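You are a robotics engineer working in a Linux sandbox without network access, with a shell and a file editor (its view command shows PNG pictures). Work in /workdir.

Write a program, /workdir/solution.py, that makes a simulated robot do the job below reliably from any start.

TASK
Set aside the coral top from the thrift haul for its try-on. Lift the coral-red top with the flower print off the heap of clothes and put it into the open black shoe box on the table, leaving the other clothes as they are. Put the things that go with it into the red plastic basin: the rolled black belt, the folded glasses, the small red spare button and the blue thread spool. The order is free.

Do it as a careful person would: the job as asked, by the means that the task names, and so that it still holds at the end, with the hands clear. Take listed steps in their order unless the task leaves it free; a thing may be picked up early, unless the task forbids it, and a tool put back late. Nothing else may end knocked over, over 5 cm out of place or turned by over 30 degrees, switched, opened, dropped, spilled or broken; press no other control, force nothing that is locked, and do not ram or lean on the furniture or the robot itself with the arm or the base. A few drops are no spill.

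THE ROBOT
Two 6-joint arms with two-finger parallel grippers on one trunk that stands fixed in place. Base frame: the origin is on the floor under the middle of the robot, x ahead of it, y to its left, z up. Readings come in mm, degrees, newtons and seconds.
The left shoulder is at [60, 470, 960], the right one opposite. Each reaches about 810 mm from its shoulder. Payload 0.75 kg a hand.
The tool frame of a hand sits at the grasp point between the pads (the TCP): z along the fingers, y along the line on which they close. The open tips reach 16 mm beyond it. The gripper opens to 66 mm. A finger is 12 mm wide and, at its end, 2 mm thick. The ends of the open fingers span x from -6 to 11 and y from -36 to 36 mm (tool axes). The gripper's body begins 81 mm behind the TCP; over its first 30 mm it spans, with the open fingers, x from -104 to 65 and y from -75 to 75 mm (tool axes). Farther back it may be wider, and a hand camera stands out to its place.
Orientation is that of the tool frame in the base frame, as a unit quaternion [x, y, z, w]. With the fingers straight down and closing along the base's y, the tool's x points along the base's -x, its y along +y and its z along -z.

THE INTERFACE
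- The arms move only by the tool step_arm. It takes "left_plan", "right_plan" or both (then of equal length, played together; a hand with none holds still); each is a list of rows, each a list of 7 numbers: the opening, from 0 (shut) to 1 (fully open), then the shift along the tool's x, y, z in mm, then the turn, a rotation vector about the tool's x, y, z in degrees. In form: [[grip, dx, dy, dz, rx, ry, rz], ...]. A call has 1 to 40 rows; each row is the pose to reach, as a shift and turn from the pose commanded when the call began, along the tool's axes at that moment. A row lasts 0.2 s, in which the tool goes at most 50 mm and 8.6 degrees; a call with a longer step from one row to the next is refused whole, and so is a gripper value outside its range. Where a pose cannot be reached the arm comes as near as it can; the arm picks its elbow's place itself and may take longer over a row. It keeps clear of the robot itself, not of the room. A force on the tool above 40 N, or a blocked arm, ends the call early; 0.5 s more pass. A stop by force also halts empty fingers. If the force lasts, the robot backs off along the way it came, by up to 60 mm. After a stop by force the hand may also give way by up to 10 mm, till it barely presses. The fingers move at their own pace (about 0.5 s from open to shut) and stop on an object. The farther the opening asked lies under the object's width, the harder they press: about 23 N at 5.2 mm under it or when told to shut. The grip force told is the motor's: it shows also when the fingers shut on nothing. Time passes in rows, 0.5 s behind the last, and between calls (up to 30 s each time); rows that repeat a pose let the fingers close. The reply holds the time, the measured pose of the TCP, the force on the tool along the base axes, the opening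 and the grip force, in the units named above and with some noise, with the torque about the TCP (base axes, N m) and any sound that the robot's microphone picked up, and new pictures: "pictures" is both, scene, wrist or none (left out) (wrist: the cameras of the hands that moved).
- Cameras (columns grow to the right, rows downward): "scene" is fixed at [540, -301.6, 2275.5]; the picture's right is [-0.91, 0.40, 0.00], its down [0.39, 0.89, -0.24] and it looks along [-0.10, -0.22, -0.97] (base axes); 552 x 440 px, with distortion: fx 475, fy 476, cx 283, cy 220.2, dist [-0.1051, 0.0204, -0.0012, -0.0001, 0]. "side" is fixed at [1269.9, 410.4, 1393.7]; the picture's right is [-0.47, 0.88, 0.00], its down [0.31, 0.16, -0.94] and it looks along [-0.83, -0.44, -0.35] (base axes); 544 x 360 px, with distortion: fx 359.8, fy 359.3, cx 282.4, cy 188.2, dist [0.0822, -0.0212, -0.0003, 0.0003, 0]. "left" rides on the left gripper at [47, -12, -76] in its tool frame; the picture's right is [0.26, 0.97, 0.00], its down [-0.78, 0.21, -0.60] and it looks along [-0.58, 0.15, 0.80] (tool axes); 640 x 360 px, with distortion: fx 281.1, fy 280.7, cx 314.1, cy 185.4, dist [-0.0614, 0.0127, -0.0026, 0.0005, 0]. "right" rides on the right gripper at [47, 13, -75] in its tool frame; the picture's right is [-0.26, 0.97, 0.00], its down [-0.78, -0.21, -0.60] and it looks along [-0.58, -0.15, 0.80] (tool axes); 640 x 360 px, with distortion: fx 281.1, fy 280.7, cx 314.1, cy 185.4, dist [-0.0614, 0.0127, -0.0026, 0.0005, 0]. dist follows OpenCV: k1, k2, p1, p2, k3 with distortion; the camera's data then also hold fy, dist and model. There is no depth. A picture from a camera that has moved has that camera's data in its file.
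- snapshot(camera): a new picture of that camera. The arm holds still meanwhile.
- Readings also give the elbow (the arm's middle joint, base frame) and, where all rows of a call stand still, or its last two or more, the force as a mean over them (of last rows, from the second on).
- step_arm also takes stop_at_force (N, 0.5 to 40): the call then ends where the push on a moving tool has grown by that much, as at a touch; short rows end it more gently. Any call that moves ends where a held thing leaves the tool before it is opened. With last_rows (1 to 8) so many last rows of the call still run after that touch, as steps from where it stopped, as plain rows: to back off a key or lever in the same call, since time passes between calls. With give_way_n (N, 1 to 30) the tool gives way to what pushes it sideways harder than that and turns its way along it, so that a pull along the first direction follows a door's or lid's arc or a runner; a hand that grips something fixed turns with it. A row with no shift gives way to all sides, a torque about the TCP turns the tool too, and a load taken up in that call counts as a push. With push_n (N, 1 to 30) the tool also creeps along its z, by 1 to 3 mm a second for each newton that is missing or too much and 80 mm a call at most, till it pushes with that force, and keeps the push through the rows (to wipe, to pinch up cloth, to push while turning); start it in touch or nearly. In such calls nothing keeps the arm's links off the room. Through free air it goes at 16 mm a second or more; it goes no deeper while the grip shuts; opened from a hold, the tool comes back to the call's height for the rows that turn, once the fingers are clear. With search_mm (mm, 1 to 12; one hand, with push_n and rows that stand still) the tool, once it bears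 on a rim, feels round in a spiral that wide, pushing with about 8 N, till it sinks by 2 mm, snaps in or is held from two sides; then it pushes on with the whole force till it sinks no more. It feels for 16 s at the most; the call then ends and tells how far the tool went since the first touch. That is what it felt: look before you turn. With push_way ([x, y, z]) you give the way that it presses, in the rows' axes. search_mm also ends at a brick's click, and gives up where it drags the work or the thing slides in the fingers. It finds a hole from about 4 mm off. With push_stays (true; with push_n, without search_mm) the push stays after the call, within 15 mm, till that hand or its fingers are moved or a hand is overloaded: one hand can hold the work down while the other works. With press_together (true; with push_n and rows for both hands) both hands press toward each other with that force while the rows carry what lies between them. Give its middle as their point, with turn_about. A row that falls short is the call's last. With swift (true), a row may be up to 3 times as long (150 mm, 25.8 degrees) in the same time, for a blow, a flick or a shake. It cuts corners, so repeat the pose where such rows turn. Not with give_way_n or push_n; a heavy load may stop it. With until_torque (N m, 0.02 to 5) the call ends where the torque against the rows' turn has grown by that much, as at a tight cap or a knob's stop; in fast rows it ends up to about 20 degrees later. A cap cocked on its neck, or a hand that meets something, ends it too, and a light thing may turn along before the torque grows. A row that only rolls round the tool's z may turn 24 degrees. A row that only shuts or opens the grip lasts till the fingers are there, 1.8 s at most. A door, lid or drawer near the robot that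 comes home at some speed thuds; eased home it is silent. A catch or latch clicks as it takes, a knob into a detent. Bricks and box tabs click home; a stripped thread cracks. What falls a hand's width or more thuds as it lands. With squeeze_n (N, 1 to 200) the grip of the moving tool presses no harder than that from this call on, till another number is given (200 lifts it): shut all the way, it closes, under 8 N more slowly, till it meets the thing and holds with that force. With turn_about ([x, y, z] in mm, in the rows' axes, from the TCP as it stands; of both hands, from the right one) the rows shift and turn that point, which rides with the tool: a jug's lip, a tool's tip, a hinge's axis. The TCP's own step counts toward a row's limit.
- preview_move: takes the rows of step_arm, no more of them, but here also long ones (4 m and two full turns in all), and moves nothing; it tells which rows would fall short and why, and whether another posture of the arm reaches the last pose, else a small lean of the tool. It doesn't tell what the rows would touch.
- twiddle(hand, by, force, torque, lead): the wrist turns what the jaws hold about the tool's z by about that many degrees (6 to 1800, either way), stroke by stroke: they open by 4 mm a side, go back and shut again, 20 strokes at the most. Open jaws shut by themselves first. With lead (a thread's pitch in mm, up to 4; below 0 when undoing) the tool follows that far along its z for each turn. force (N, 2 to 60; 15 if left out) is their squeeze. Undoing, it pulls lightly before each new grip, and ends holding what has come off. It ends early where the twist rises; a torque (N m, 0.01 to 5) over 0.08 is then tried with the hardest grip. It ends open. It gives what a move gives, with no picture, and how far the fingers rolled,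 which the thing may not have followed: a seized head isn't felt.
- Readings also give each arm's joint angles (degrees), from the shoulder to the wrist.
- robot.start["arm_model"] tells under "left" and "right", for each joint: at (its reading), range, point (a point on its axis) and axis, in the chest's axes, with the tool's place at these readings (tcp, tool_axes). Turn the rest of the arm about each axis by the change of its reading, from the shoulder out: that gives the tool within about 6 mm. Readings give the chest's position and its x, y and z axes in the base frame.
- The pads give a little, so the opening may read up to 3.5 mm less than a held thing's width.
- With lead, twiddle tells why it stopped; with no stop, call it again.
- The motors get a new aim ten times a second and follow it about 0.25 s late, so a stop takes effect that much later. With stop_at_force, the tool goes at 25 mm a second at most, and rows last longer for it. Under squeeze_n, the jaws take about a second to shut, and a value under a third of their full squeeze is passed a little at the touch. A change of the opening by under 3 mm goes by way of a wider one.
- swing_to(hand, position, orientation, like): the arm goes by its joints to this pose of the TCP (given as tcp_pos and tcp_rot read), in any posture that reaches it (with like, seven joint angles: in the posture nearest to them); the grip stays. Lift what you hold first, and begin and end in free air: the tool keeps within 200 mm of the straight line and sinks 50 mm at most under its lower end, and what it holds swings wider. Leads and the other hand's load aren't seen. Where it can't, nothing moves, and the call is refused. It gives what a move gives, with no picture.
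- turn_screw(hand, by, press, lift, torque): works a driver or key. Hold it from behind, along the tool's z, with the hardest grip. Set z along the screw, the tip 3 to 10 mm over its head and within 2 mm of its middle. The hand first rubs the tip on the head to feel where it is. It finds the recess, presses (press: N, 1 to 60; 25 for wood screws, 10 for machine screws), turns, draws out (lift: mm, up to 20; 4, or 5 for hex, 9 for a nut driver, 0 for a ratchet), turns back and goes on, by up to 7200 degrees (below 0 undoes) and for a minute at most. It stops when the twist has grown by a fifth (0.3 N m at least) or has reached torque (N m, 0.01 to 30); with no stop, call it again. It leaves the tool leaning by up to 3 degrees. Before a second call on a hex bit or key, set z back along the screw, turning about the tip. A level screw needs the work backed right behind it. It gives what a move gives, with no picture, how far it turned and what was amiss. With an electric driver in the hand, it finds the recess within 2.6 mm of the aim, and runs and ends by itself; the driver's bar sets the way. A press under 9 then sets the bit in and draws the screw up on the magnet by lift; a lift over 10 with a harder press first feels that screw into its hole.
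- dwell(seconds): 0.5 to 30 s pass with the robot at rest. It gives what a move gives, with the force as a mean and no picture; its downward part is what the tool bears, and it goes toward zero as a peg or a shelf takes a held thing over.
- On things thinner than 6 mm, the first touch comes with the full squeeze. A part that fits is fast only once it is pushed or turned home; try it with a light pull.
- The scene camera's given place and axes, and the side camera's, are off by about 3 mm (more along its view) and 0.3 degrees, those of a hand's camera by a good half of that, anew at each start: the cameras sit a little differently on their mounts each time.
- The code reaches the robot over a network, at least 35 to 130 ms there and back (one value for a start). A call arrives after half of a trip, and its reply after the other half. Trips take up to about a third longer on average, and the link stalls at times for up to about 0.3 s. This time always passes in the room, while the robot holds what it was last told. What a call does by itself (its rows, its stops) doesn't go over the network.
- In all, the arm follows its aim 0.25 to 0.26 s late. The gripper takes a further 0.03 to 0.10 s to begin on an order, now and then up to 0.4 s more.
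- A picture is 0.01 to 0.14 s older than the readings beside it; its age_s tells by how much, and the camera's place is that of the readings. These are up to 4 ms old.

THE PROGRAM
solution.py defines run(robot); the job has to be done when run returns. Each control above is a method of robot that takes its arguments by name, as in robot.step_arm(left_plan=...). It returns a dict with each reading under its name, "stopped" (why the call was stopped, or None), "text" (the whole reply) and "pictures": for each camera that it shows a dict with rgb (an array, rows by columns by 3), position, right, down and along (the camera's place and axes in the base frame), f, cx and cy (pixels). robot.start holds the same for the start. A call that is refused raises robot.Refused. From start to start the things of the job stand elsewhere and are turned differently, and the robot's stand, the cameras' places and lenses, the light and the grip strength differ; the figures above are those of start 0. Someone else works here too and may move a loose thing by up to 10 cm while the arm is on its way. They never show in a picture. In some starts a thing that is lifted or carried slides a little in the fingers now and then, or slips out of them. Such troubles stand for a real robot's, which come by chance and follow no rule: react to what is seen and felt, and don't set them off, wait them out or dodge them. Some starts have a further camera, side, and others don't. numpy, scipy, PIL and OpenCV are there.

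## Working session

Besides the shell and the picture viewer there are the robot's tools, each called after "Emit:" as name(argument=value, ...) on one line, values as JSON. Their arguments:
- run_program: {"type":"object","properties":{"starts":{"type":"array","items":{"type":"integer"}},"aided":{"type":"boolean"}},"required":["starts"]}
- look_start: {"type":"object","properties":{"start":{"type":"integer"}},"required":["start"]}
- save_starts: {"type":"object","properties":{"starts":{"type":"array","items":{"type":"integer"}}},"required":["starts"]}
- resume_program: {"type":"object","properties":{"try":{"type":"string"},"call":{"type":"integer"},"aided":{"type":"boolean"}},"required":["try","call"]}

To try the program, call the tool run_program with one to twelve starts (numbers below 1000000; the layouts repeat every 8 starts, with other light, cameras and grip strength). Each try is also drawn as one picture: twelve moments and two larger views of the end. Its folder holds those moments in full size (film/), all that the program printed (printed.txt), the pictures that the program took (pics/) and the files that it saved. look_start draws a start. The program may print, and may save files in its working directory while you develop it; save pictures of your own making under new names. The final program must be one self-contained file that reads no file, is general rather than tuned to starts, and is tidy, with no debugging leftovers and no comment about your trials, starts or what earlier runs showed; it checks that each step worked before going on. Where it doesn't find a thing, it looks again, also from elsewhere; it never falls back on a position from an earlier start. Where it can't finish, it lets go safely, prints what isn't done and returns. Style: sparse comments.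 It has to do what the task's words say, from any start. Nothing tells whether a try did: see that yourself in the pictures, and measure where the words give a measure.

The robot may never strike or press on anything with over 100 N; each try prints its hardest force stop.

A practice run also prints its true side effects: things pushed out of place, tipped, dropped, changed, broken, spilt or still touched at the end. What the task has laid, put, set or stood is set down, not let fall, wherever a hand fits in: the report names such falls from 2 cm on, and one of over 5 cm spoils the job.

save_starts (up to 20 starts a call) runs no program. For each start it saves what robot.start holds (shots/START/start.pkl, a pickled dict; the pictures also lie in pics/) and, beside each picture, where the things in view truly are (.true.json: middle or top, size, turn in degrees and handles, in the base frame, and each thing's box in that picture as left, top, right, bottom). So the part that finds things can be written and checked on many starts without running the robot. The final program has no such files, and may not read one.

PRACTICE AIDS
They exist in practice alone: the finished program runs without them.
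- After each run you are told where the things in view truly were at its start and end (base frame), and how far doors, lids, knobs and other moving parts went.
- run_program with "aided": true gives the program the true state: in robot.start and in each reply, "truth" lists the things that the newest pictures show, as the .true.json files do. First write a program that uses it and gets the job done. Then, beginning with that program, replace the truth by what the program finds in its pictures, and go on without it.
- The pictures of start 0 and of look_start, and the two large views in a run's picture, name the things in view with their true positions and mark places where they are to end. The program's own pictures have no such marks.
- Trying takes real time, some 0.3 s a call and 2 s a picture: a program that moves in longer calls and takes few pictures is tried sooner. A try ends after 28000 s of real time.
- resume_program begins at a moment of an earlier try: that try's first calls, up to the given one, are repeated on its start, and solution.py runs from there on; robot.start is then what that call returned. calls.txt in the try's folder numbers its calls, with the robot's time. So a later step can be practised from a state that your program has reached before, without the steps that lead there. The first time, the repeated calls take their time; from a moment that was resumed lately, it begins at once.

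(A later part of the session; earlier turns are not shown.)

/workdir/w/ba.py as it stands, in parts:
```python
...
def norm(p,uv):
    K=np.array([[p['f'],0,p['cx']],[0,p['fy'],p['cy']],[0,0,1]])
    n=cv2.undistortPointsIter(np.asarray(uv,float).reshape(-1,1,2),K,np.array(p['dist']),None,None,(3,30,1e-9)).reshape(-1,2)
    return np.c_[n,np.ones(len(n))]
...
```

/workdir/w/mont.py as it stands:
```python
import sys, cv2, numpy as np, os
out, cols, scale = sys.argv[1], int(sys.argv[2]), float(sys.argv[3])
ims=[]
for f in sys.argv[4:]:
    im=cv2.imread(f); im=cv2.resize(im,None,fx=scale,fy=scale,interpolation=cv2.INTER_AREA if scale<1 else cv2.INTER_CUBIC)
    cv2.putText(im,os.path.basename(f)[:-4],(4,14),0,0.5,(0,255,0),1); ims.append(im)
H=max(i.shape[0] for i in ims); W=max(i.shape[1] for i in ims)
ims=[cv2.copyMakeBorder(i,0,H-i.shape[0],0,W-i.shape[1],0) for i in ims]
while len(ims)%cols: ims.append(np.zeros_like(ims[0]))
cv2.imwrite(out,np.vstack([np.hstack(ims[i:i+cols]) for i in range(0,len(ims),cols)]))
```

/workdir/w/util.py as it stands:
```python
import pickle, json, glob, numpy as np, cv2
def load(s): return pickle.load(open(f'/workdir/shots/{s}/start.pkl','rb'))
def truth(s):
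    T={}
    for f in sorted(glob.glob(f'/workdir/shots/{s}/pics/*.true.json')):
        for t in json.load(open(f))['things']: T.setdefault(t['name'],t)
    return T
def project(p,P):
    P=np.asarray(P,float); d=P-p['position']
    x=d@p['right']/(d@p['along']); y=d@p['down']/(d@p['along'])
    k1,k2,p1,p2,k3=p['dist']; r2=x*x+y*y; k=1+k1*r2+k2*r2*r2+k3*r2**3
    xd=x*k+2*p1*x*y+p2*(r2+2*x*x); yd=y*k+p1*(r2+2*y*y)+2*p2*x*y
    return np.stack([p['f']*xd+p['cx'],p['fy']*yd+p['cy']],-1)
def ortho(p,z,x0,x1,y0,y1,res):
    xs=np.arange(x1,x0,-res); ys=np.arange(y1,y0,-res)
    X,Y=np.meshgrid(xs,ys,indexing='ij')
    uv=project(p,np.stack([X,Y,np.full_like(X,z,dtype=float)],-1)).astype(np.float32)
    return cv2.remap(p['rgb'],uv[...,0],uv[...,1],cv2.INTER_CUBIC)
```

View /workdir/w/a.png

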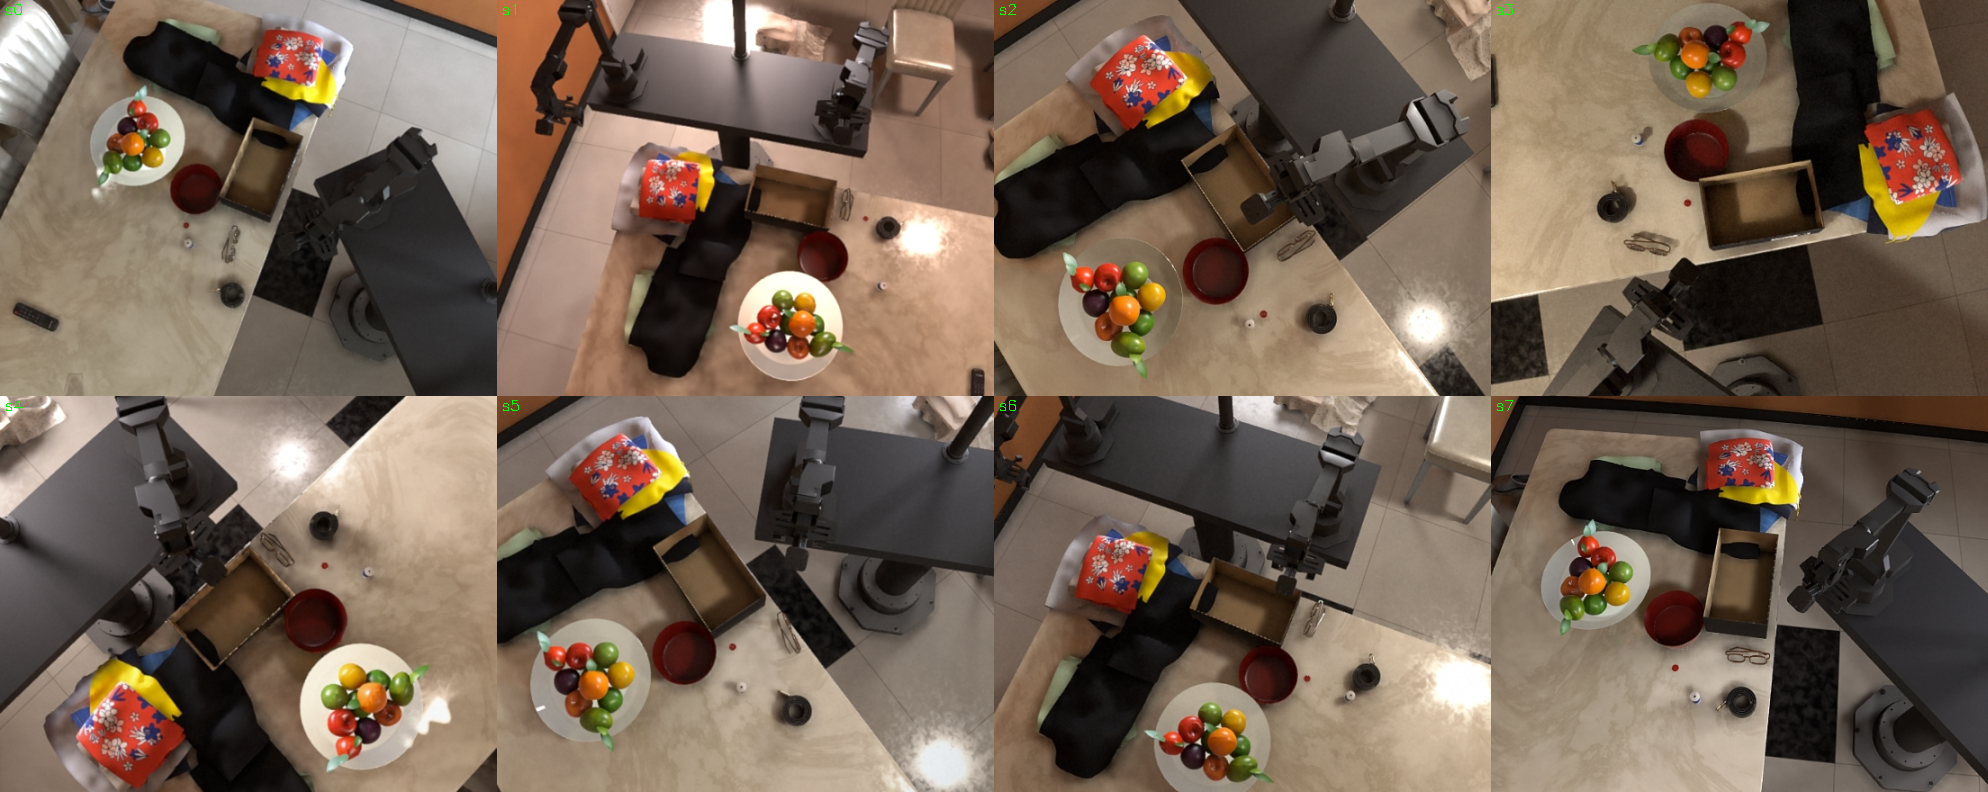

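```bash
cd /workdir && ls runs/008_start0/pics | grep png | head -40; f=$(ls runs/008_start0/pics/*right.png); python3 w/mont.py w/a.png 3 1 $(echo "$f" | sed -n '1p;3p;6p;12p;13p;17p;18p;20p;21p'); cat runs/008_start0/out.txt | cut -c1-150 | head -24
```

```text
000_left.png
000_right.png
000_scene.png
000_side.png
001_right.png
002_right.png
003_right.png
004_right.png
006_right.png
007_right.png
008_right.png
010_right.png
011_right.png
013_right.png
014_right.png
016_right.png
017_right.png
019_right.png
020_right.png
022_right.png
023_right.png
024_right.png
025_right.png
027_right.png
028_right.png
a t=1.8 real=2.7 cmd=[ 450. -470. 1000.] err=[-4.7  1.5  1.3] rerr=[ 0.3  0.6 -0.1] F=[-13.8, 1.2, -3.9] gap=66.0 gf=0.0 q=[0.1, 6.3, 0.0, 93.4, 0.3, 
b t=3.0 real=2.5 cmd=[ 520. -480.  980.] err=[-3.9  1.5  1. ] rerr=[ 0.3  0.3 -0.1] F=[-19.5, 2.1, -5.8] gap=66.0 gf=0.0 q=[-1.2, 20.3, 0.0, 77.3, 0.3
sses0,900 t=4.3 real=2.3 cmd=[ 482. -523.  900.] err=[ -2.3   3.4 -10. ] rerr=[ 0.5  1.6 -0.1] F=[18.9, -1.2, -0.9] gap=66.0 gf=0.1 q=[-6.9, 20.1, 0.0
sses0,870 t=5.5 real=2.0 cmd=[ 452. -523.  870.] err=[-1.9  2.6 -9.2] rerr=[0.5 1.5 0. ] F=[15.9, -1.1, -2.9] gap=66.0 gf=0.1 q=[-7.5, 18.0, 0.0, 105.
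sses0,880 t=6.7 real=2.4 cmd=[ 522. -523.  880.] err=[-1.7  0.  -1. ] rerr=[0.3 0.3 0. ] F=[-19.1, 0.8, -1.0] gap=66.0 gf=0.1 q=[-6.8, 27.2, 0.0, 86.6
sses50,890 t=8.8 real=3.2 cmd=[ 509.9 -561.3  890. ] err=[  0.    1.7 -12.6] rerr=[0.8 1.3 0.1] F=[18.4, -2.8, -1.5] gap=66.0 gf=0.1 q=[-11.4, 27.2, 0
sses100,890 t=11.2 real=3.4 cmd=[ 552.4 -582.1  890. ] err=[-1.   2.2 -1. ] rerr=[ 0.5  0.2 -0.2] F=[-19.6, 4.5, -1.3] gap=66.0 gf=0.0 q=[-12.8, 34.0,
sses150,900 t=13.4 real=3.1 cmd=[ 602.6 -558.   900. ] err=[-1.2 -1.  -2.5] rerr=[ 0.5  0.4 -0.6] F=[-28.5, 4.8, -5.2] gap=66.0 gf=0.2 q=[-9.5, 44.3, 
sses60,950 t=16.6 real=3.7 cmd=[ 512. -575.  950.] err=[  1.    1.8 -12.8] rerr=[0.8 1.6 0.5] F=[20.3, -4.6, 2.0] gap=66.0 gf=0.0 q=[-13.0, 24.7, 0.0,
sses-40,890 t=20.0 real=4.2 cmd=[ 503.7 -490.9  890. ] err=[-0.2 -1.4 -5.5] rerr=[0.4 1.  0.1] F=[4.3, -1.2, -0.9] gap=66.0 gf=0.0 q=[-3.0, 23.7, 0.0,
sses-80,900 t=21.7 real=2.8 cmd=[ 529.8 -454.1  900. ] err=[-2.2  0.2  0.5] rerr=[0.2 0.4 0.1] F=[-15.8, -0.1, -0.9] gap=66.0 gf=0.0 q=[1.9, 26.5, 0.0
belt0,900 t=24.7 real=4.0 cmd=[ 568. -369.  900.] err=[-0.3 -1.4 -0.3] rerr=[ 0.1  0.3 -0.3] F=[-23.1, -5.2, -3.5] gap=66.0 gf=0.0 q=[11.0, 36.4, 0.0,
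belt60,880 t=27.1 real=3.3 cmd=[ 598.  -403.6  880. ] err=[-2.   1.7 -0.9] rerr=[0.1 0.5 0. ] F=[-18.7, -1.4, -0.5] gap=66.0 gf=0.0 q=[7.2, 42.9, 0.0,
belt-60,880 t=30.9 real=5.3 cmd=[ 598.  -334.4  880. ] err=[-0.8 -1.1 -0.4] rerr=[-0.2  0.3 -0. ] F=[-28.5, -8.9, -2.8] gap=66.0 gf=0.0 q=[14.1, 46.4,
belt0,850 t=33.2 real=3.1 cmd=[ 578. -369.  850.] err=[ -2.8   0.8 -16.7] rerr=[-0.2  1.8 -0.2] F=[16.4, 4.9, -5.4] gap=66.0 gf=0.1 q=[11.1, 43.6, 0.0
c t=35.2 real=3.5 cmd=[ 560. -560.  930.] err=[ -4.    4.2 -19.9] rerr=[0.7 2.7 0.1] F=[-2.4, 1.3, -9.5] gap=66.0 gf=0.1 q=[-9.9, 34.6, 0.0, 67.6, 0.3
basin1 t=36.8 real=2.7 cmd=[ 520. -700.  950.] err=[-0.7  4.7 -5.9] rerr=[ 0.8  0.6 -0.1] F=[-17.1, 9.5, -6.3] gap=66.0 gf=0.1 q=[-26.3, 33.9, 0.0, 62
basin2 t=38.0 real=2.0 cmd=[ 560. -735.  930.] err=[-2.   3.7 -2.5] rerr=[ 0.8  0.6 -0.1] F=[-24.4, 14.4, -4.7] gap=66.0 gf=0.0 q=[-27.9, 43.0, 0.0, 4
basin3 t=39.8 real=2.5 cmd=[ 560. -640.  930.] err=[  0.4  -0.2 -17.1] rerr=[ 1.   1.5 -0. ] F=[26.2, -9.6, 0.2] gap=66.0 gf=0.1 q=[-19.0, 39.6, 0.0, 
g0.5 t=42.1 real=3.3 cmd=[ 560. -480.  930.] err=[ -0.7  -1.1 -16. ] rerr=[ 0.5  1.9 -0.5] F=[24.8, -1.2, 0.2] gap=32.9 gf=0.0 q=[-1.4, 33.0, 0.0, 69.
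g0.02 t=43.3 real=2.3 cmd=[ 560. -480.  930.] err=[ -0.7  -1.1 -16.3] rerr=[ 0.5  1.8 -0.3] F=[23.9, -1.2, 0.2] gap=2.1 gf=0.0 q=[-1.4, 32.9, 0.0, 69.
```

View /workdir/w/a.png

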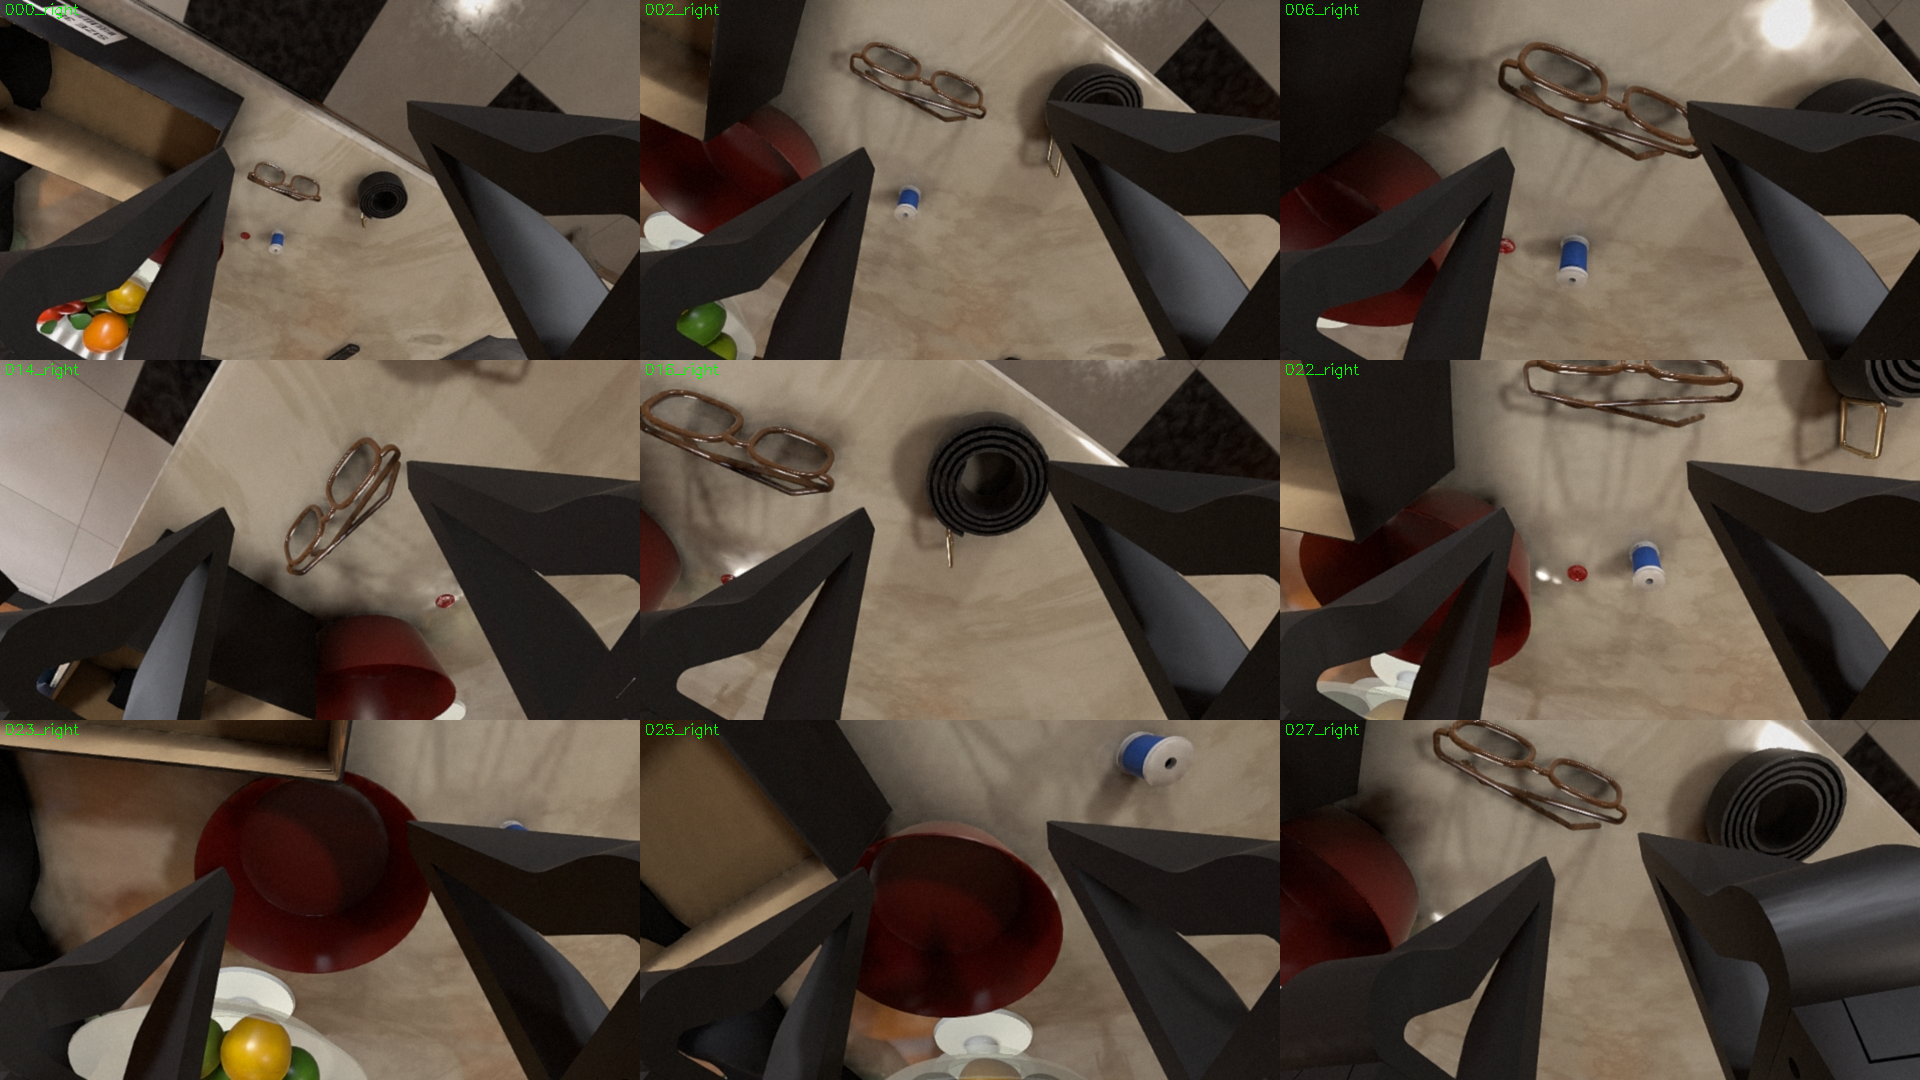

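```bash
mkdir -p /workdir/src && cd /workdir && cat > src/a_geo.py <<'EOF'
"""Puts the belt, button, spool and glasses into the basin, then the coral top into the shoe box."""
from dataclasses import dataclass, replace

import cv2
import numpy as np
from scipy.optimize import least_squares
from scipy.spatial.transform import Rotation as Rot

TABLE = 760.0
UP = np.array([0.0, 0.0, 1.0])
FULL_GAP, TIP = 66.0, 16.0
BASIN_RIM, BASIN_FLOOR, BASIN_RIM_Z, BASIN_FLOOR_Z = 91.5, 70.0, TABLE + 76, TABLE + 5
BOX_LENGTH, BOX_WIDTH, BOX_RIM_Z, BOX_FLOOR_Z = 311.0, 191.0, TABLE + 120, TABLE + 9
BELT_OUTER, BELT_HOLE, BELT_HEIGHT = 40.5, 23.0, 38.0


class Trouble(Exception):
    pass


# ---------------------------------------------------------------- geometry

def heading(angle):
    a = np.radians(angle)
    return np.stack([np.cos(a), np.sin(a), 0 * a], -1)


def bearing(v):
    return np.degrees(np.arctan2(v[..., 1], v[..., 0]))


def wrap(angle):
    return (angle + 180) % 360 - 180


def length(v):
    return np.linalg.norm(v, axis=-1)


def apart(a, b):
    return length(np.asarray(a)[..., :2] - np.asarray(b)[..., :2])


def at_height(p, z):
    return np.array([p[0], p[1], z], float)


def turn(axis, angle):
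    return Rot.from_rotvec(np.multiply.outer(angle, np.eye(3)['xyz'.index(axis)]), degrees=True).as_matrix()


def hand_frame(yaw, lean=0.0, side=0.0):
    """Fingers down, closing across yaw, leaning toward yaw and to its left."""
    return turn('z', yaw) @ turn('y', -lean) @ turn('x', side) @ np.diag([-1.0, 1.0, -1.0])


def ring(radius, z, n=28):
    return radius * heading(np.arange(n) * 360 / n) + z * UP


def drum(radius, low, high):
    return np.vstack([ring(radius, low), ring(radius, high)])


def finger_points(gap, sign, steps):
    tip = np.array([[-3.5, 0, TIP], [8.5, 0, TIP], [-3.5, 2.5, TIP], [8.5, 2.5, TIP]])
    knee = np.array([[-19, 0, -43], [23.6, 3, -43], [-19, 29, -43], [23.6, 29, -43]])
    root = np.array([[-22, 0, -74], [24, 3, -74], [-22, 30, -74], [24, 30, -74]])
    points = np.vstack([*np.linspace(tip, knee, steps), *np.linspace(knee, root, steps // 2 + 1)[1:]])
    return (points + [0, gap / 2, 0]) * [1, sign, 1]


def hand_points(gap):
    """Points on the outside of the hand, in tool axes."""
    rail = [[x, y, -81] for x in (-25, 25) for y in (-75, -38, 38, 75)]
    block = [[x, y, z] for x in (-112, -70) for y in (-25, 25) for z in (-90, -140)]
    camera = [[65, y, z] for y in (-35, 0, 35) for z in (-72, -120)]
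    return np.vstack([finger_points(gap, 1, 8), finger_points(gap, -1, 8), rail, block, camera, ring(45, -200, 8)])

EOF
cat > src/b_see.py <<'EOF'

# ---------------------------------------------------------------- seeing

class View:
    """A picture, the place of its camera and the pixels that the robot leaves free."""

    def __init__(self, pic):
        self.rgb = pic['rgb'].astype(np.float32)
        self.eye = np.array(pic['position'], float)
        self.axes = np.array([pic['right'], pic['down'], pic['along']], float)
        self.lens = np.array([[pic['f'], 0, pic['cx']], [0, pic.get('fy', pic['f']), pic['cy']], [0, 0, 1]])
        self.dist = np.array(pic.get('dist', np.zeros(5)), float)
        self.free = np.ones(self.rgb.shape[:2], np.uint8)
        self.tone = None

    def pixels(self, points):
        d = (points - self.eye) @ self.axes.T
        x, y = (d[..., i] / np.maximum(d[..., 2], 1e-3) for i in (0, 1))
        r2 = x * x + y * y
        k1, k2, p1, p2, k3 = self.dist
        k = 1 + r2 * (k1 + r2 * (k2 + r2 * k3))
        u = self.lens[0, 0] * (x * k + 2 * p1 * x * y + p2 * (r2 + 2 * x * x)) + self.lens[0, 2]
        v = self.lens[1, 1] * (y * k + 2 * p2 * x * y + p1 * (r2 + 2 * y * y)) + self.lens[1, 2]
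        return np.where((r2 < 4)[..., None], np.stack([u, v], -1), np.nan)

    def hide(self, points, margin):
        uv = self.pixels(points)
        uv = uv[~np.isnan(uv[:, 0])]
        if len(uv) > 2:
            hull = cv2.convexHull(uv.round().astype(np.int32))
            cv2.fillConvexPoly(self.free, hull, 0)
            cv2.polylines(self.free, [hull], True, 0, 2 * margin + 1)

    def table_tone(self):
        colours = self.rgb[self.free > 0][::5]
        return np.median(colours[colours.min(1) >= np.median(colours.min(1))], 0)

    def plan(self, centre, n, step):
        """The picture laid on the level plane through centre: log colour against the table's, and where it is seen."""
        offsets = np.arange(-n, n + 1) * step
        points = centre + np.stack([*np.meshgrid(offsets, offsets), np.zeros((2 * n + 1,) * 2)], -1)
        uv = np.nan_to_num(self.pixels(points), nan=-9).astype(np.float32)
        rgb = cv2.remap(self.rgb, uv, None, cv2.INTER_LINEAR, borderMode=cv2.BORDER_REPLICATE)
        seen = cv2.remap(self.free, uv, None, cv2.INTER_NEAREST) * (apart(points, self.eye) < 2.2 * (self.eye[2] - centre[2]))
        return np.log((rgb + 4) / (self.tone + 4)).astype(np.float32), seen.astype(np.float32)


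def disc(radius):
    size = 2 * max(1, round(radius)) + 1
    return cv2.getStructuringElement(cv2.MORPH_ELLIPSE, (size, size))


def ramp(value, low, high):
    return np.clip((value - low) / (high - low), 0, 1)


def redness(c):
    return c[..., 0] - c[..., 1] - np.maximum(c[..., 1] - c[..., 2], 0)


def red(c, step):
    return ramp(redness(c), 0.25, 0.65)


def coral(c, step):
    return ramp(redness(c), 0.45, 0.85) * ramp(c[..., 0], -1.0, -0.6)


def blue(c, step):
    return ramp(c[..., 2] - c[..., 0], 0.6, 1.2) * ramp(c[..., 2], -1.0, -0.6)


def black(c, step):
    return ramp(-c[..., 0], 0.6, 1.1) * ramp(c[..., 2] - c[..., 0], -0.45, -0.1)


def cardboard(c, step):
    return ramp(c[..., 1] - c[..., 2], 0.08, 0.25) * ramp(c[..., 1] - c[..., 2], 1.1, 0.8) * ramp(redness(c), 0.3, 0.1)


def fruit(c, step):
    return ramp(c.max(-1) - c.min(-1), 0.7, 1.1) * ramp(c.max(-1), -0.6, -0.3)


def wire(c, step):
    shade = np.ascontiguousarray(c[..., 2])
    return ramp(cv2.morphologyEx(shade, cv2.MORPH_BLACKHAT, disc(5 / step)), 0.15, 0.6) * ramp(c[..., 0] - c[..., 2], 0.05, 0.3)


@dataclass
class Shape:
    """How a thing looks in one way of lying: convex parts with or without its colour, or wires."""
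    pose: str
    colour: object
    level: float
    reach: float
    parts: tuple = ()
    wires: tuple = ()
    period: float = 0
    band: float = 6

    def kernel(self, eye, place, yaw, step):
        n = int(self.reach / step)
        centre, spin = at_height(place, TABLE), turn('z', yaw)

        def cast(points):
            p = centre + points @ spin.T
            flat = eye + (p - eye) * ((eye[2] - TABLE - self.level) / (eye[2] - p[:, 2]))[:, None]
            return np.round(16 * ((flat - centre)[:, :2] / step + n)).astype(np.int32)

        body = np.zeros((2 * n + 1,) * 2, np.uint8)
        for points, value in sorted(self.parts, key=lambda part: -length(centre + spin @ part[0].mean(0) - eye)):
            cv2.fillConvexPoly(body, cv2.convexHull(cast(points)), value, shift=4)
        for points in self.wires:
            cv2.polylines(body, [cast(points)], False, 1, max(1, round(3 / step)), shift=4)
        inside = (body - cv2.erode(body, disc(self.band / step))).astype(np.float32)
        outside = (cv2.dilate(body, disc(self.band / step)) - body).astype(np.float32)
        least = 60 / step ** 2
        return cv2.GaussianBlur(inside / max(inside.sum(), least) - outside / max(outside.sum(), least), (0, 0), 0.7)


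@dataclass
class Thing:
    shape: Shape
    place: np.ndarray
    yaw: float = 0.0
    score: float = 0.0
    seen: float = 0.0

    def points(self, local):
        return at_height(self.place, TABLE) + np.asarray(local, float) @ turn('z', self.yaw).T


def on_its_side(points, middle, radius):
    return (points - middle * UP) @ turn('y', 90.0).T + radius * UP


def glasses_wires():
    a = np.linspace(0, 2 * np.pi, 25)
    u, b = (np.sign(f) * np.abs(f) ** 0.7 for f in (np.cos(a), np.sin(a)))
    rims = [np.c_[side + 25.2 * u, -15.5 + 6 * b, 20.4 + 17.7 * b] for side in (-32.8, 32.8)]
    rest = ([[-8, -13, 29], [8, -13, 29]],
            [[-57, -12, 30], [-64.6, -8.4, 31], [-62, -1.9, 29], [25.6, 11.2, 24], [50, 9, 10]],
            [[57, -12, 30], [65.7, -8, 31], [64.4, 5.6, 25], [-34.6, 18.2, 19], [-52.6, 14, 6]])
    return rims + [np.array(w, float) for w in rest]


def glasses_shape(pose, roll):
    wires = [w @ turn('x', roll).T for w in glasses_wires()]
    every = np.vstack(wires)
    middle = (every.min(0) + every.max(0)) / 2
    wires = tuple(w - at_height(middle, every[:, 2].min() - 2) for w in wires)
    return Shape(pose, wire, 22, 105, wires=wires, period=360, band=4)


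SPOOL_PARTS = ((drum(14, 0, 4), 0), (drum(12.5, 4, 39), 1), (drum(14, 39, 43), 0))
BOX_CORNERS = np.array([[1, 1, 0], [-1, 1, 0], [-1, -1, 0], [1, -1, 0]]) * [BOX_LENGTH / 2, BOX_WIDTH / 2, 0]
BUCKLE = np.array([[39.8, -13.5, 2], [73, 0, 2], [73, 0, 36], [39.8, -13.5, 36]])
SHAPES = {
    'basin': [Shape('flat', red, 70, 170, ((np.vstack([ring(BASIN_RIM, 76, 48), ring(BASIN_FLOOR + 2, 0, 48)]), 1),), band=8)],
    'box': [Shape('flat', cardboard, 120, 200, ((BOX_CORNERS + 120 * UP, 1),), period=180, band=12)],
    'button': [Shape('flat', red, 3, 30, ((drum(11, 0, 4), 1),))],
    'spool': [Shape('flat', blue, 22, 55, SPOOL_PARTS),
              Shape('rolling', blue, 14, 55, tuple((on_its_side(p, 21.5, 14), v) for p, v in SPOOL_PARTS), period=180)],
    'belt': [Shape('flat', black, 25, 95, ((drum(BELT_OUTER, 0, BELT_HEIGHT), 1),), band=8),
             Shape('rolling', black, 40, 110, ((on_its_side(drum(BELT_OUTER, 0, BELT_HEIGHT), 19, BELT_OUTER), 1),), period=180, band=8)],
    'glasses': [glasses_shape('flat', 0), glasses_shape('turned', 180), glasses_shape('face', 108), glasses_shape('back', -75)],
    'buckle': [Shape(pose, wire, 20, 110, wires=(BUCKLE * [1, s, 1],), period=360, band=4) for pose, s in (('flat', 1), ('turned', -1))],
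}


def summit(row, i):
    if not 0 < i < len(row) - 1:
        return i
    return i + 0.5 * (row[i - 1] - row[i + 1]) / min(row[i - 1] - 2 * row[i] + row[i + 1], -1e-9)


def slide(views, shape, near, span, yaws, step):
    """Slides a shape over the views; the score is its colour inside its outline less that outside."""
    m, n = int(span / step), int(shape.reach / step)
    layers = []
    for view in views:
        colours, seen = view.plan(at_height(near, TABLE + shape.level), m + n, step)
        if seen.any():
            layers.append((view.eye, ((shape.colour(colours, step) - 0.5) * seen).astype(np.float32), seen))
    best, top = Thing(shape, near), -np.inf
    for yaw in yaws if layers else ():
        kernels = [shape.kernel(eye, near, yaw, step) for eye, _, _ in layers]
        fit = sum(cv2.matchTemplate(layer[1], k, cv2.TM_CCORR) for layer, k in zip(layers, kernels))
        row, col = np.unravel_index(fit.argmax(), fit.shape)
        if fit[row, col] > top:
            top = fit[row, col]
            seen = sum((layer[2][row:row + len(k), col:col + len(k)] * abs(k)).sum() / abs(k).sum().clip(1e-6) for layer, k in zip(layers, kernels))
            shift = step * np.array([summit(fit[row], col) - m, summit(fit[:, col], row) - m, 0])
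            best = Thing(shape, at_height(near, TABLE) + shift, yaw, top / max(seen, 0.5), seen)
    return best


def locate(views, name, near, span, step=1.0):
    """The best fit of a thing within span of a place; its usual way of lying wins a close call."""
    fits = []
    for shape in SHAPES[name]:
        fit = slide(views, shape, near, span, np.arange(0, shape.period or 1, 7.5), 2 * step)
        if span > 30:
            fit = slide(views, shape, fit.place, 16 * step, fit.yaw + np.arange(-10, 11, 5) if shape.period else [0], 2 * step)
        fit = slide(views, shape, fit.place, 5 * step, fit.yaw + np.arange(-6, 7, 1.5) if shape.period else [0], step)
        fits.append(fit)
        if fit.score > GOOD[name][1]:
            break
    return max(fits, key=lambda fit: fit.score + 0.05 * (fit.shape.pose == 'flat'))


# Scores from which a fit counts, and from which no other way of lying need be tried; area of the colour in mm^2.
GOOD = {'basin': (0.4, 0), 'box': (0.3, 0), 'button': (0.35, 0), 'spool': (0.3, 0.6), 'belt': (0.45, 0.7),
        'glasses': (0.25, 0.5), 'buckle': (0.1, 1)}
AREA = {'basin': (9000, 45000), 'box': (15000, 110000), 'button': (100, 900), 'spool': (60, 2200), 'belt': (2200, 11000), 'glasses': (700, 9000)}


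def blobs(view, colour, centre, span, step, join):
    """Patches of a colour on the level plane through centre, each as the places of its cells."""
    n = int(span / step)
    colours, seen = view.plan(centre, n, step)
    mask = cv2.morphologyEx((colour(colours, step) * seen > 0.5).astype(np.uint8), cv2.MORPH_CLOSE, disc(join / step))
    count, labels, stats, _ = cv2.connectedComponentsWithStats(mask)
    found = []
    for i in range(1, count):
        x, y, w, h, area = stats[i]
        if area * step ** 2 >= 50:
            rows, cols = np.nonzero(labels[y:y + h, x:x + w] == i)
            found.append(centre + step * np.c_[cols + x - n, rows + y - n, 0 * rows])
    return found


def search(views, name, centre, span, allowed=lambda place: True, step=1.0):
    """The best fit of a thing among all patches of its colour and size, or None."""
    shape, tried, fits = SHAPES[name][0], [], []
    for view in views:
        for cells in blobs(view, shape.colour, at_height(centre, TABLE + shape.level), span, 2 * step, 8 if shape.wires else 3):
            place = cells.mean(0)
            if AREA[name][0] < len(cells) * 4 * step ** 2 < AREA[name][1] and allowed(place) and all(apart(place, p) > 0.25 * shape.reach for p in tried):
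                tried.append(place)
                fits.append(locate(views, name, place, 0.45 * shape.reach, step))
    fits = [fit for fit in fits if fit.score > GOOD[name][0] and allowed(fit.place)]
    return max(fits, key=lambda fit: fit.score * min(fit.seen, 2) ** 0.5, default=None)

EOF
cat > w/t_scene.py <<'EOF'
import sys,time; sys.path.insert(0,'/workdir/w')
from util import load, truth
exec(open('/workdir/src/a_geo.py').read()+open('/workdir/src/b_see.py').read())
np.set_printoptions(suppress=True,precision=1)
def scene(r):
    v=View(r['pictures']['scene'])
    for side,s in(('left',1),('right',-1)):
        p=np.array(r[side+'_tcp_pos']); R=Rot.from_quat(r[side+'_tcp_rot']).as_matrix()
        J=[np.array([60,470*s,960.]),np.array(r[side+'_elbow']),p-200*R[:,2]]
        ball=np.vstack([ring(55,0,8),[[0,0,55],[0,0,-55]]])
        for a,b in zip(J,J[1:]): v.hide(np.vstack([a+ball,b+ball]),2)
        v.hide(p+hand_points(66)@R.T,4)
    v.tone=v.table_tone(); return v
if __name__=='__main__':
  ims=[]
  for s in range(int(sys.argv[1]),int(sys.argv[2])):
    r=load(s); T=truth(s); v=scene(r); t0=time.time()
    b=search([v],'basin',[500,0],1300,step=1.5)
    x=search([v],'box',b.place,700,step=1.5)
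    o=f'{s} tone {v.tone} basin {(b.place-T["red plastic basin"]["centre"])[:2]} {b.score:.2f} '
    if x: o+=f'box {(x.place-T["shoe box"]["centre"])[:2]} {wrap(2*(x.yaw-T["shoe box"]["yaw"]))/2:.1f} {x.score:.2f} {x.seen:.2f}'
    print(o,f'{time.time()-t0:.1f}s')
    c,seen=v.plan(at_height(b.place,860),230,3)
    ims.append(np.stack([red(c,3),cardboard(c,3),fruit(c,3)],-1)[...,::-1]*seen[...,None]*255)
  while len(ims)%4: ims.append(ims[0]*0)
  cv2.imwrite('/workdir/w/a.png',np.vstack([np.hstack(ims[i:i+4]) for i in range(0,min(len(ims),12),4)]))
EOF
python3 w/t_scene.py 0 40
```

```text
0 tone [160. 149. 129.] basin [-6.2 -5.2] 0.59 box [ -0.6 -12. ] 1.0 0.51 1.00 0.3s
1 tone [180. 147. 126.] basin [ -5.7 -11.7] 0.50 box [  1.1 -10.4] -0.5 0.57 1.00 0.2s
2 tone [149. 126. 103.] basin [-1.9  0.7] 0.76 box [ 8.2 -0. ] -2.5 0.48 0.72 0.2s
3 tone [154. 134. 106.] basin [ 6.8 -9. ] 0.64 box [ 9.9 -3. ] -0.5 0.58 1.00 0.2s
4 tone [183. 162. 143.] basin [ 1.  -4.2] 0.67 box [ 6.3 -4.6] -0.5 0.48 0.87 0.3s
5 tone [158. 140. 120.] basin [-4.1  2.7] 0.71 box [-1.  -3.6] -0.5 0.53 1.00 0.2s
6 tone [155. 139. 121.] basin [-5.4  4.7] 0.71 box [3.7 6.1] -2.0 0.51 0.85 0.2s
7 tone [140. 126. 108.] basin [-5.7 -2. ] 0.65 box [-2.6 -3.4] -0.5 0.54 1.00 0.2s
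8 tone [161. 139. 115.] basin [-5.7 -7.7] 0.73 box [ -3.1 -10.3] -0.5 0.56 1.00 0.3s
9 tone [166. 138. 115.] basin [-3.4 -7.9] 0.64 box [ 6.5 -9.7] 1.0 0.49 0.84 0.2s
10 tone [171. 149. 126.] basin [ 4.7 -9.9] 0.69 box [ 15.  -10.1] -3.0 0.43 0.76 0.2s
11 tone [139. 132. 122.] basin [-2.8 -3.1] 0.78 box [2.  0.3] 1.0 0.45 1.00 0.2s
12 tone [163. 138. 114.] basin [-8.3 -2.6] 0.45 box [-0.9 -5.8] -0.5 0.40 1.00 0.3s
13 tone [181. 166. 146.] basin [-5.8 -1.2] 0.60 box [-0.2 -7.9] -0.5 0.52 0.87 0.3s
14 tone [148. 139. 124.] basin [-6.2 -1.5] 0.62 box [-19.8  -4.1] 1.0 0.51 0.77 0.2s
15 tone [176. 155. 132.] basin [2.9 2.8] 0.61 box [ 6.2 -2.3] 1.0 0.53 1.00 0.3s
16 tone [156.  134.  109.5] basin [-0.5  3.6] 0.52 box [ 4.9 -5.7] -0.5 0.46 1.00 0.4s
17 tone [147. 136. 123.] basin [ 0.1 -4.8] 0.78 box [ 4.9 -5.4] -0.5 0.55 1.00 0.2s
18 tone [161. 148. 127.] basin [1.4 0.3] 0.69 box [12.9  0.2] -2.5 0.42 0.59 0.2s
19 tone [155. 146. 132.] basin [-2.6 -7. ] 0.74 box [ 2.5 -4.5] -0.5 0.47 1.00 0.2s
20 tone [157. 145. 129.] basin [-7.   4.1] 0.69 box [1.6 4.2] 1.0 0.51 0.77 0.2s
21 tone [174. 155. 136.] basin [-4. -0.] 0.53 box [ 1.7 -8.5] -0.5 0.50 0.99 0.2s
22 tone [144. 124. 103.] basin [ 3.6 -2.1] 0.71 box [ 9.7 -1.6] -0.5 0.51 1.00 0.2s
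23 tone [176. 153. 136.] basin [-11.5  -6.1] 0.82 box [-7.7 -8.2] -0.5 0.56 1.00 0.2s
24 tone [146. 118.  95.] basin [-0.4  5.8] 0.56 box [ 5.9 -2.2] -0.5 0.49 1.00 0.3s
25 tone [177. 165. 155.] basin [-5.2 -3.3] 0.78 box [-0.4 -1.8] -0.5 0.65 1.00 0.2s
26 tone [175. 151. 131.] basin [ 4.9 -1.9] 0.72 box [11.8 -4.6] -0.5 0.50 1.00 0.2s
27 tone [183. 161. 135.] basin [-5.8  3.1] 0.50 box [ 5.2 11.6] -2.0 0.44 0.77 0.3s
28 tone [194. 173. 142.] basin [ -4.2 -12.7] 0.45 box [ 61.9 -61.5] 89.5 0.33 1.00 0.3s
29 tone [179. 150. 126.] basin [-8.4 -5.2] 0.69 box [-5.4 -9.3] -0.5 0.52 1.00 0.2s
30 tone [169. 142. 116.] basin [0.8 1.6] 0.50 box [11.3 -2.5] -0.5 0.40 0.83 0.2s
31 tone [155. 133. 113.] basin [-8.7  0.3] 0.79 box [-5.4 -1.4] -0.5 0.57 1.00 0.2s
32 tone [137. 125. 109.] basin [-3.6 -1.8] 0.69 box [ 1.1 -5.2] -0.5 0.56 1.00 0.2s
33 tone [236. 188. 158.] basin [-10.    0.6] 0.72 box [-2.2  1.7] -3.0 0.50 0.73 0.3s
34 tone [147. 133. 121.] basin [-0.1 -7.7] 0.77 box [ 5.7 -8.2] -0.5 0.46 0.83 0.3s
35 tone [170. 149. 122.] basin [-4.4 -8.8] 0.45 box [ 4.  -0.8] 1.0 0.47 1.00 0.4s
36 tone [185. 163. 142.] basin [-3.4 -1.4] 0.78 box [ 4.7 -3.2] -2.5 0.51 0.85 0.3s
37 tone [177. 151. 130.] basin [ 1.6 -0.9] 0.58 box [ 7.5 -6.8] -0.5 0.55 0.97 0.3s
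38 tone [177. 146. 123.] basin [-2.1  0.8] 0.65 box [7.6 2.2] -0.5 0.42 0.72 0.2s
39 tone [157. 150. 130.] basin [2.2 0.8] 0.70 box [ 5.4 -4.3] -0.5 0.55 1.00 0.2s[ WARN:0@11.526] global loadsave.cpp:1063 imwrite_ Unsupported depth image for selected encoder is fallbacked to CV_8U.
```

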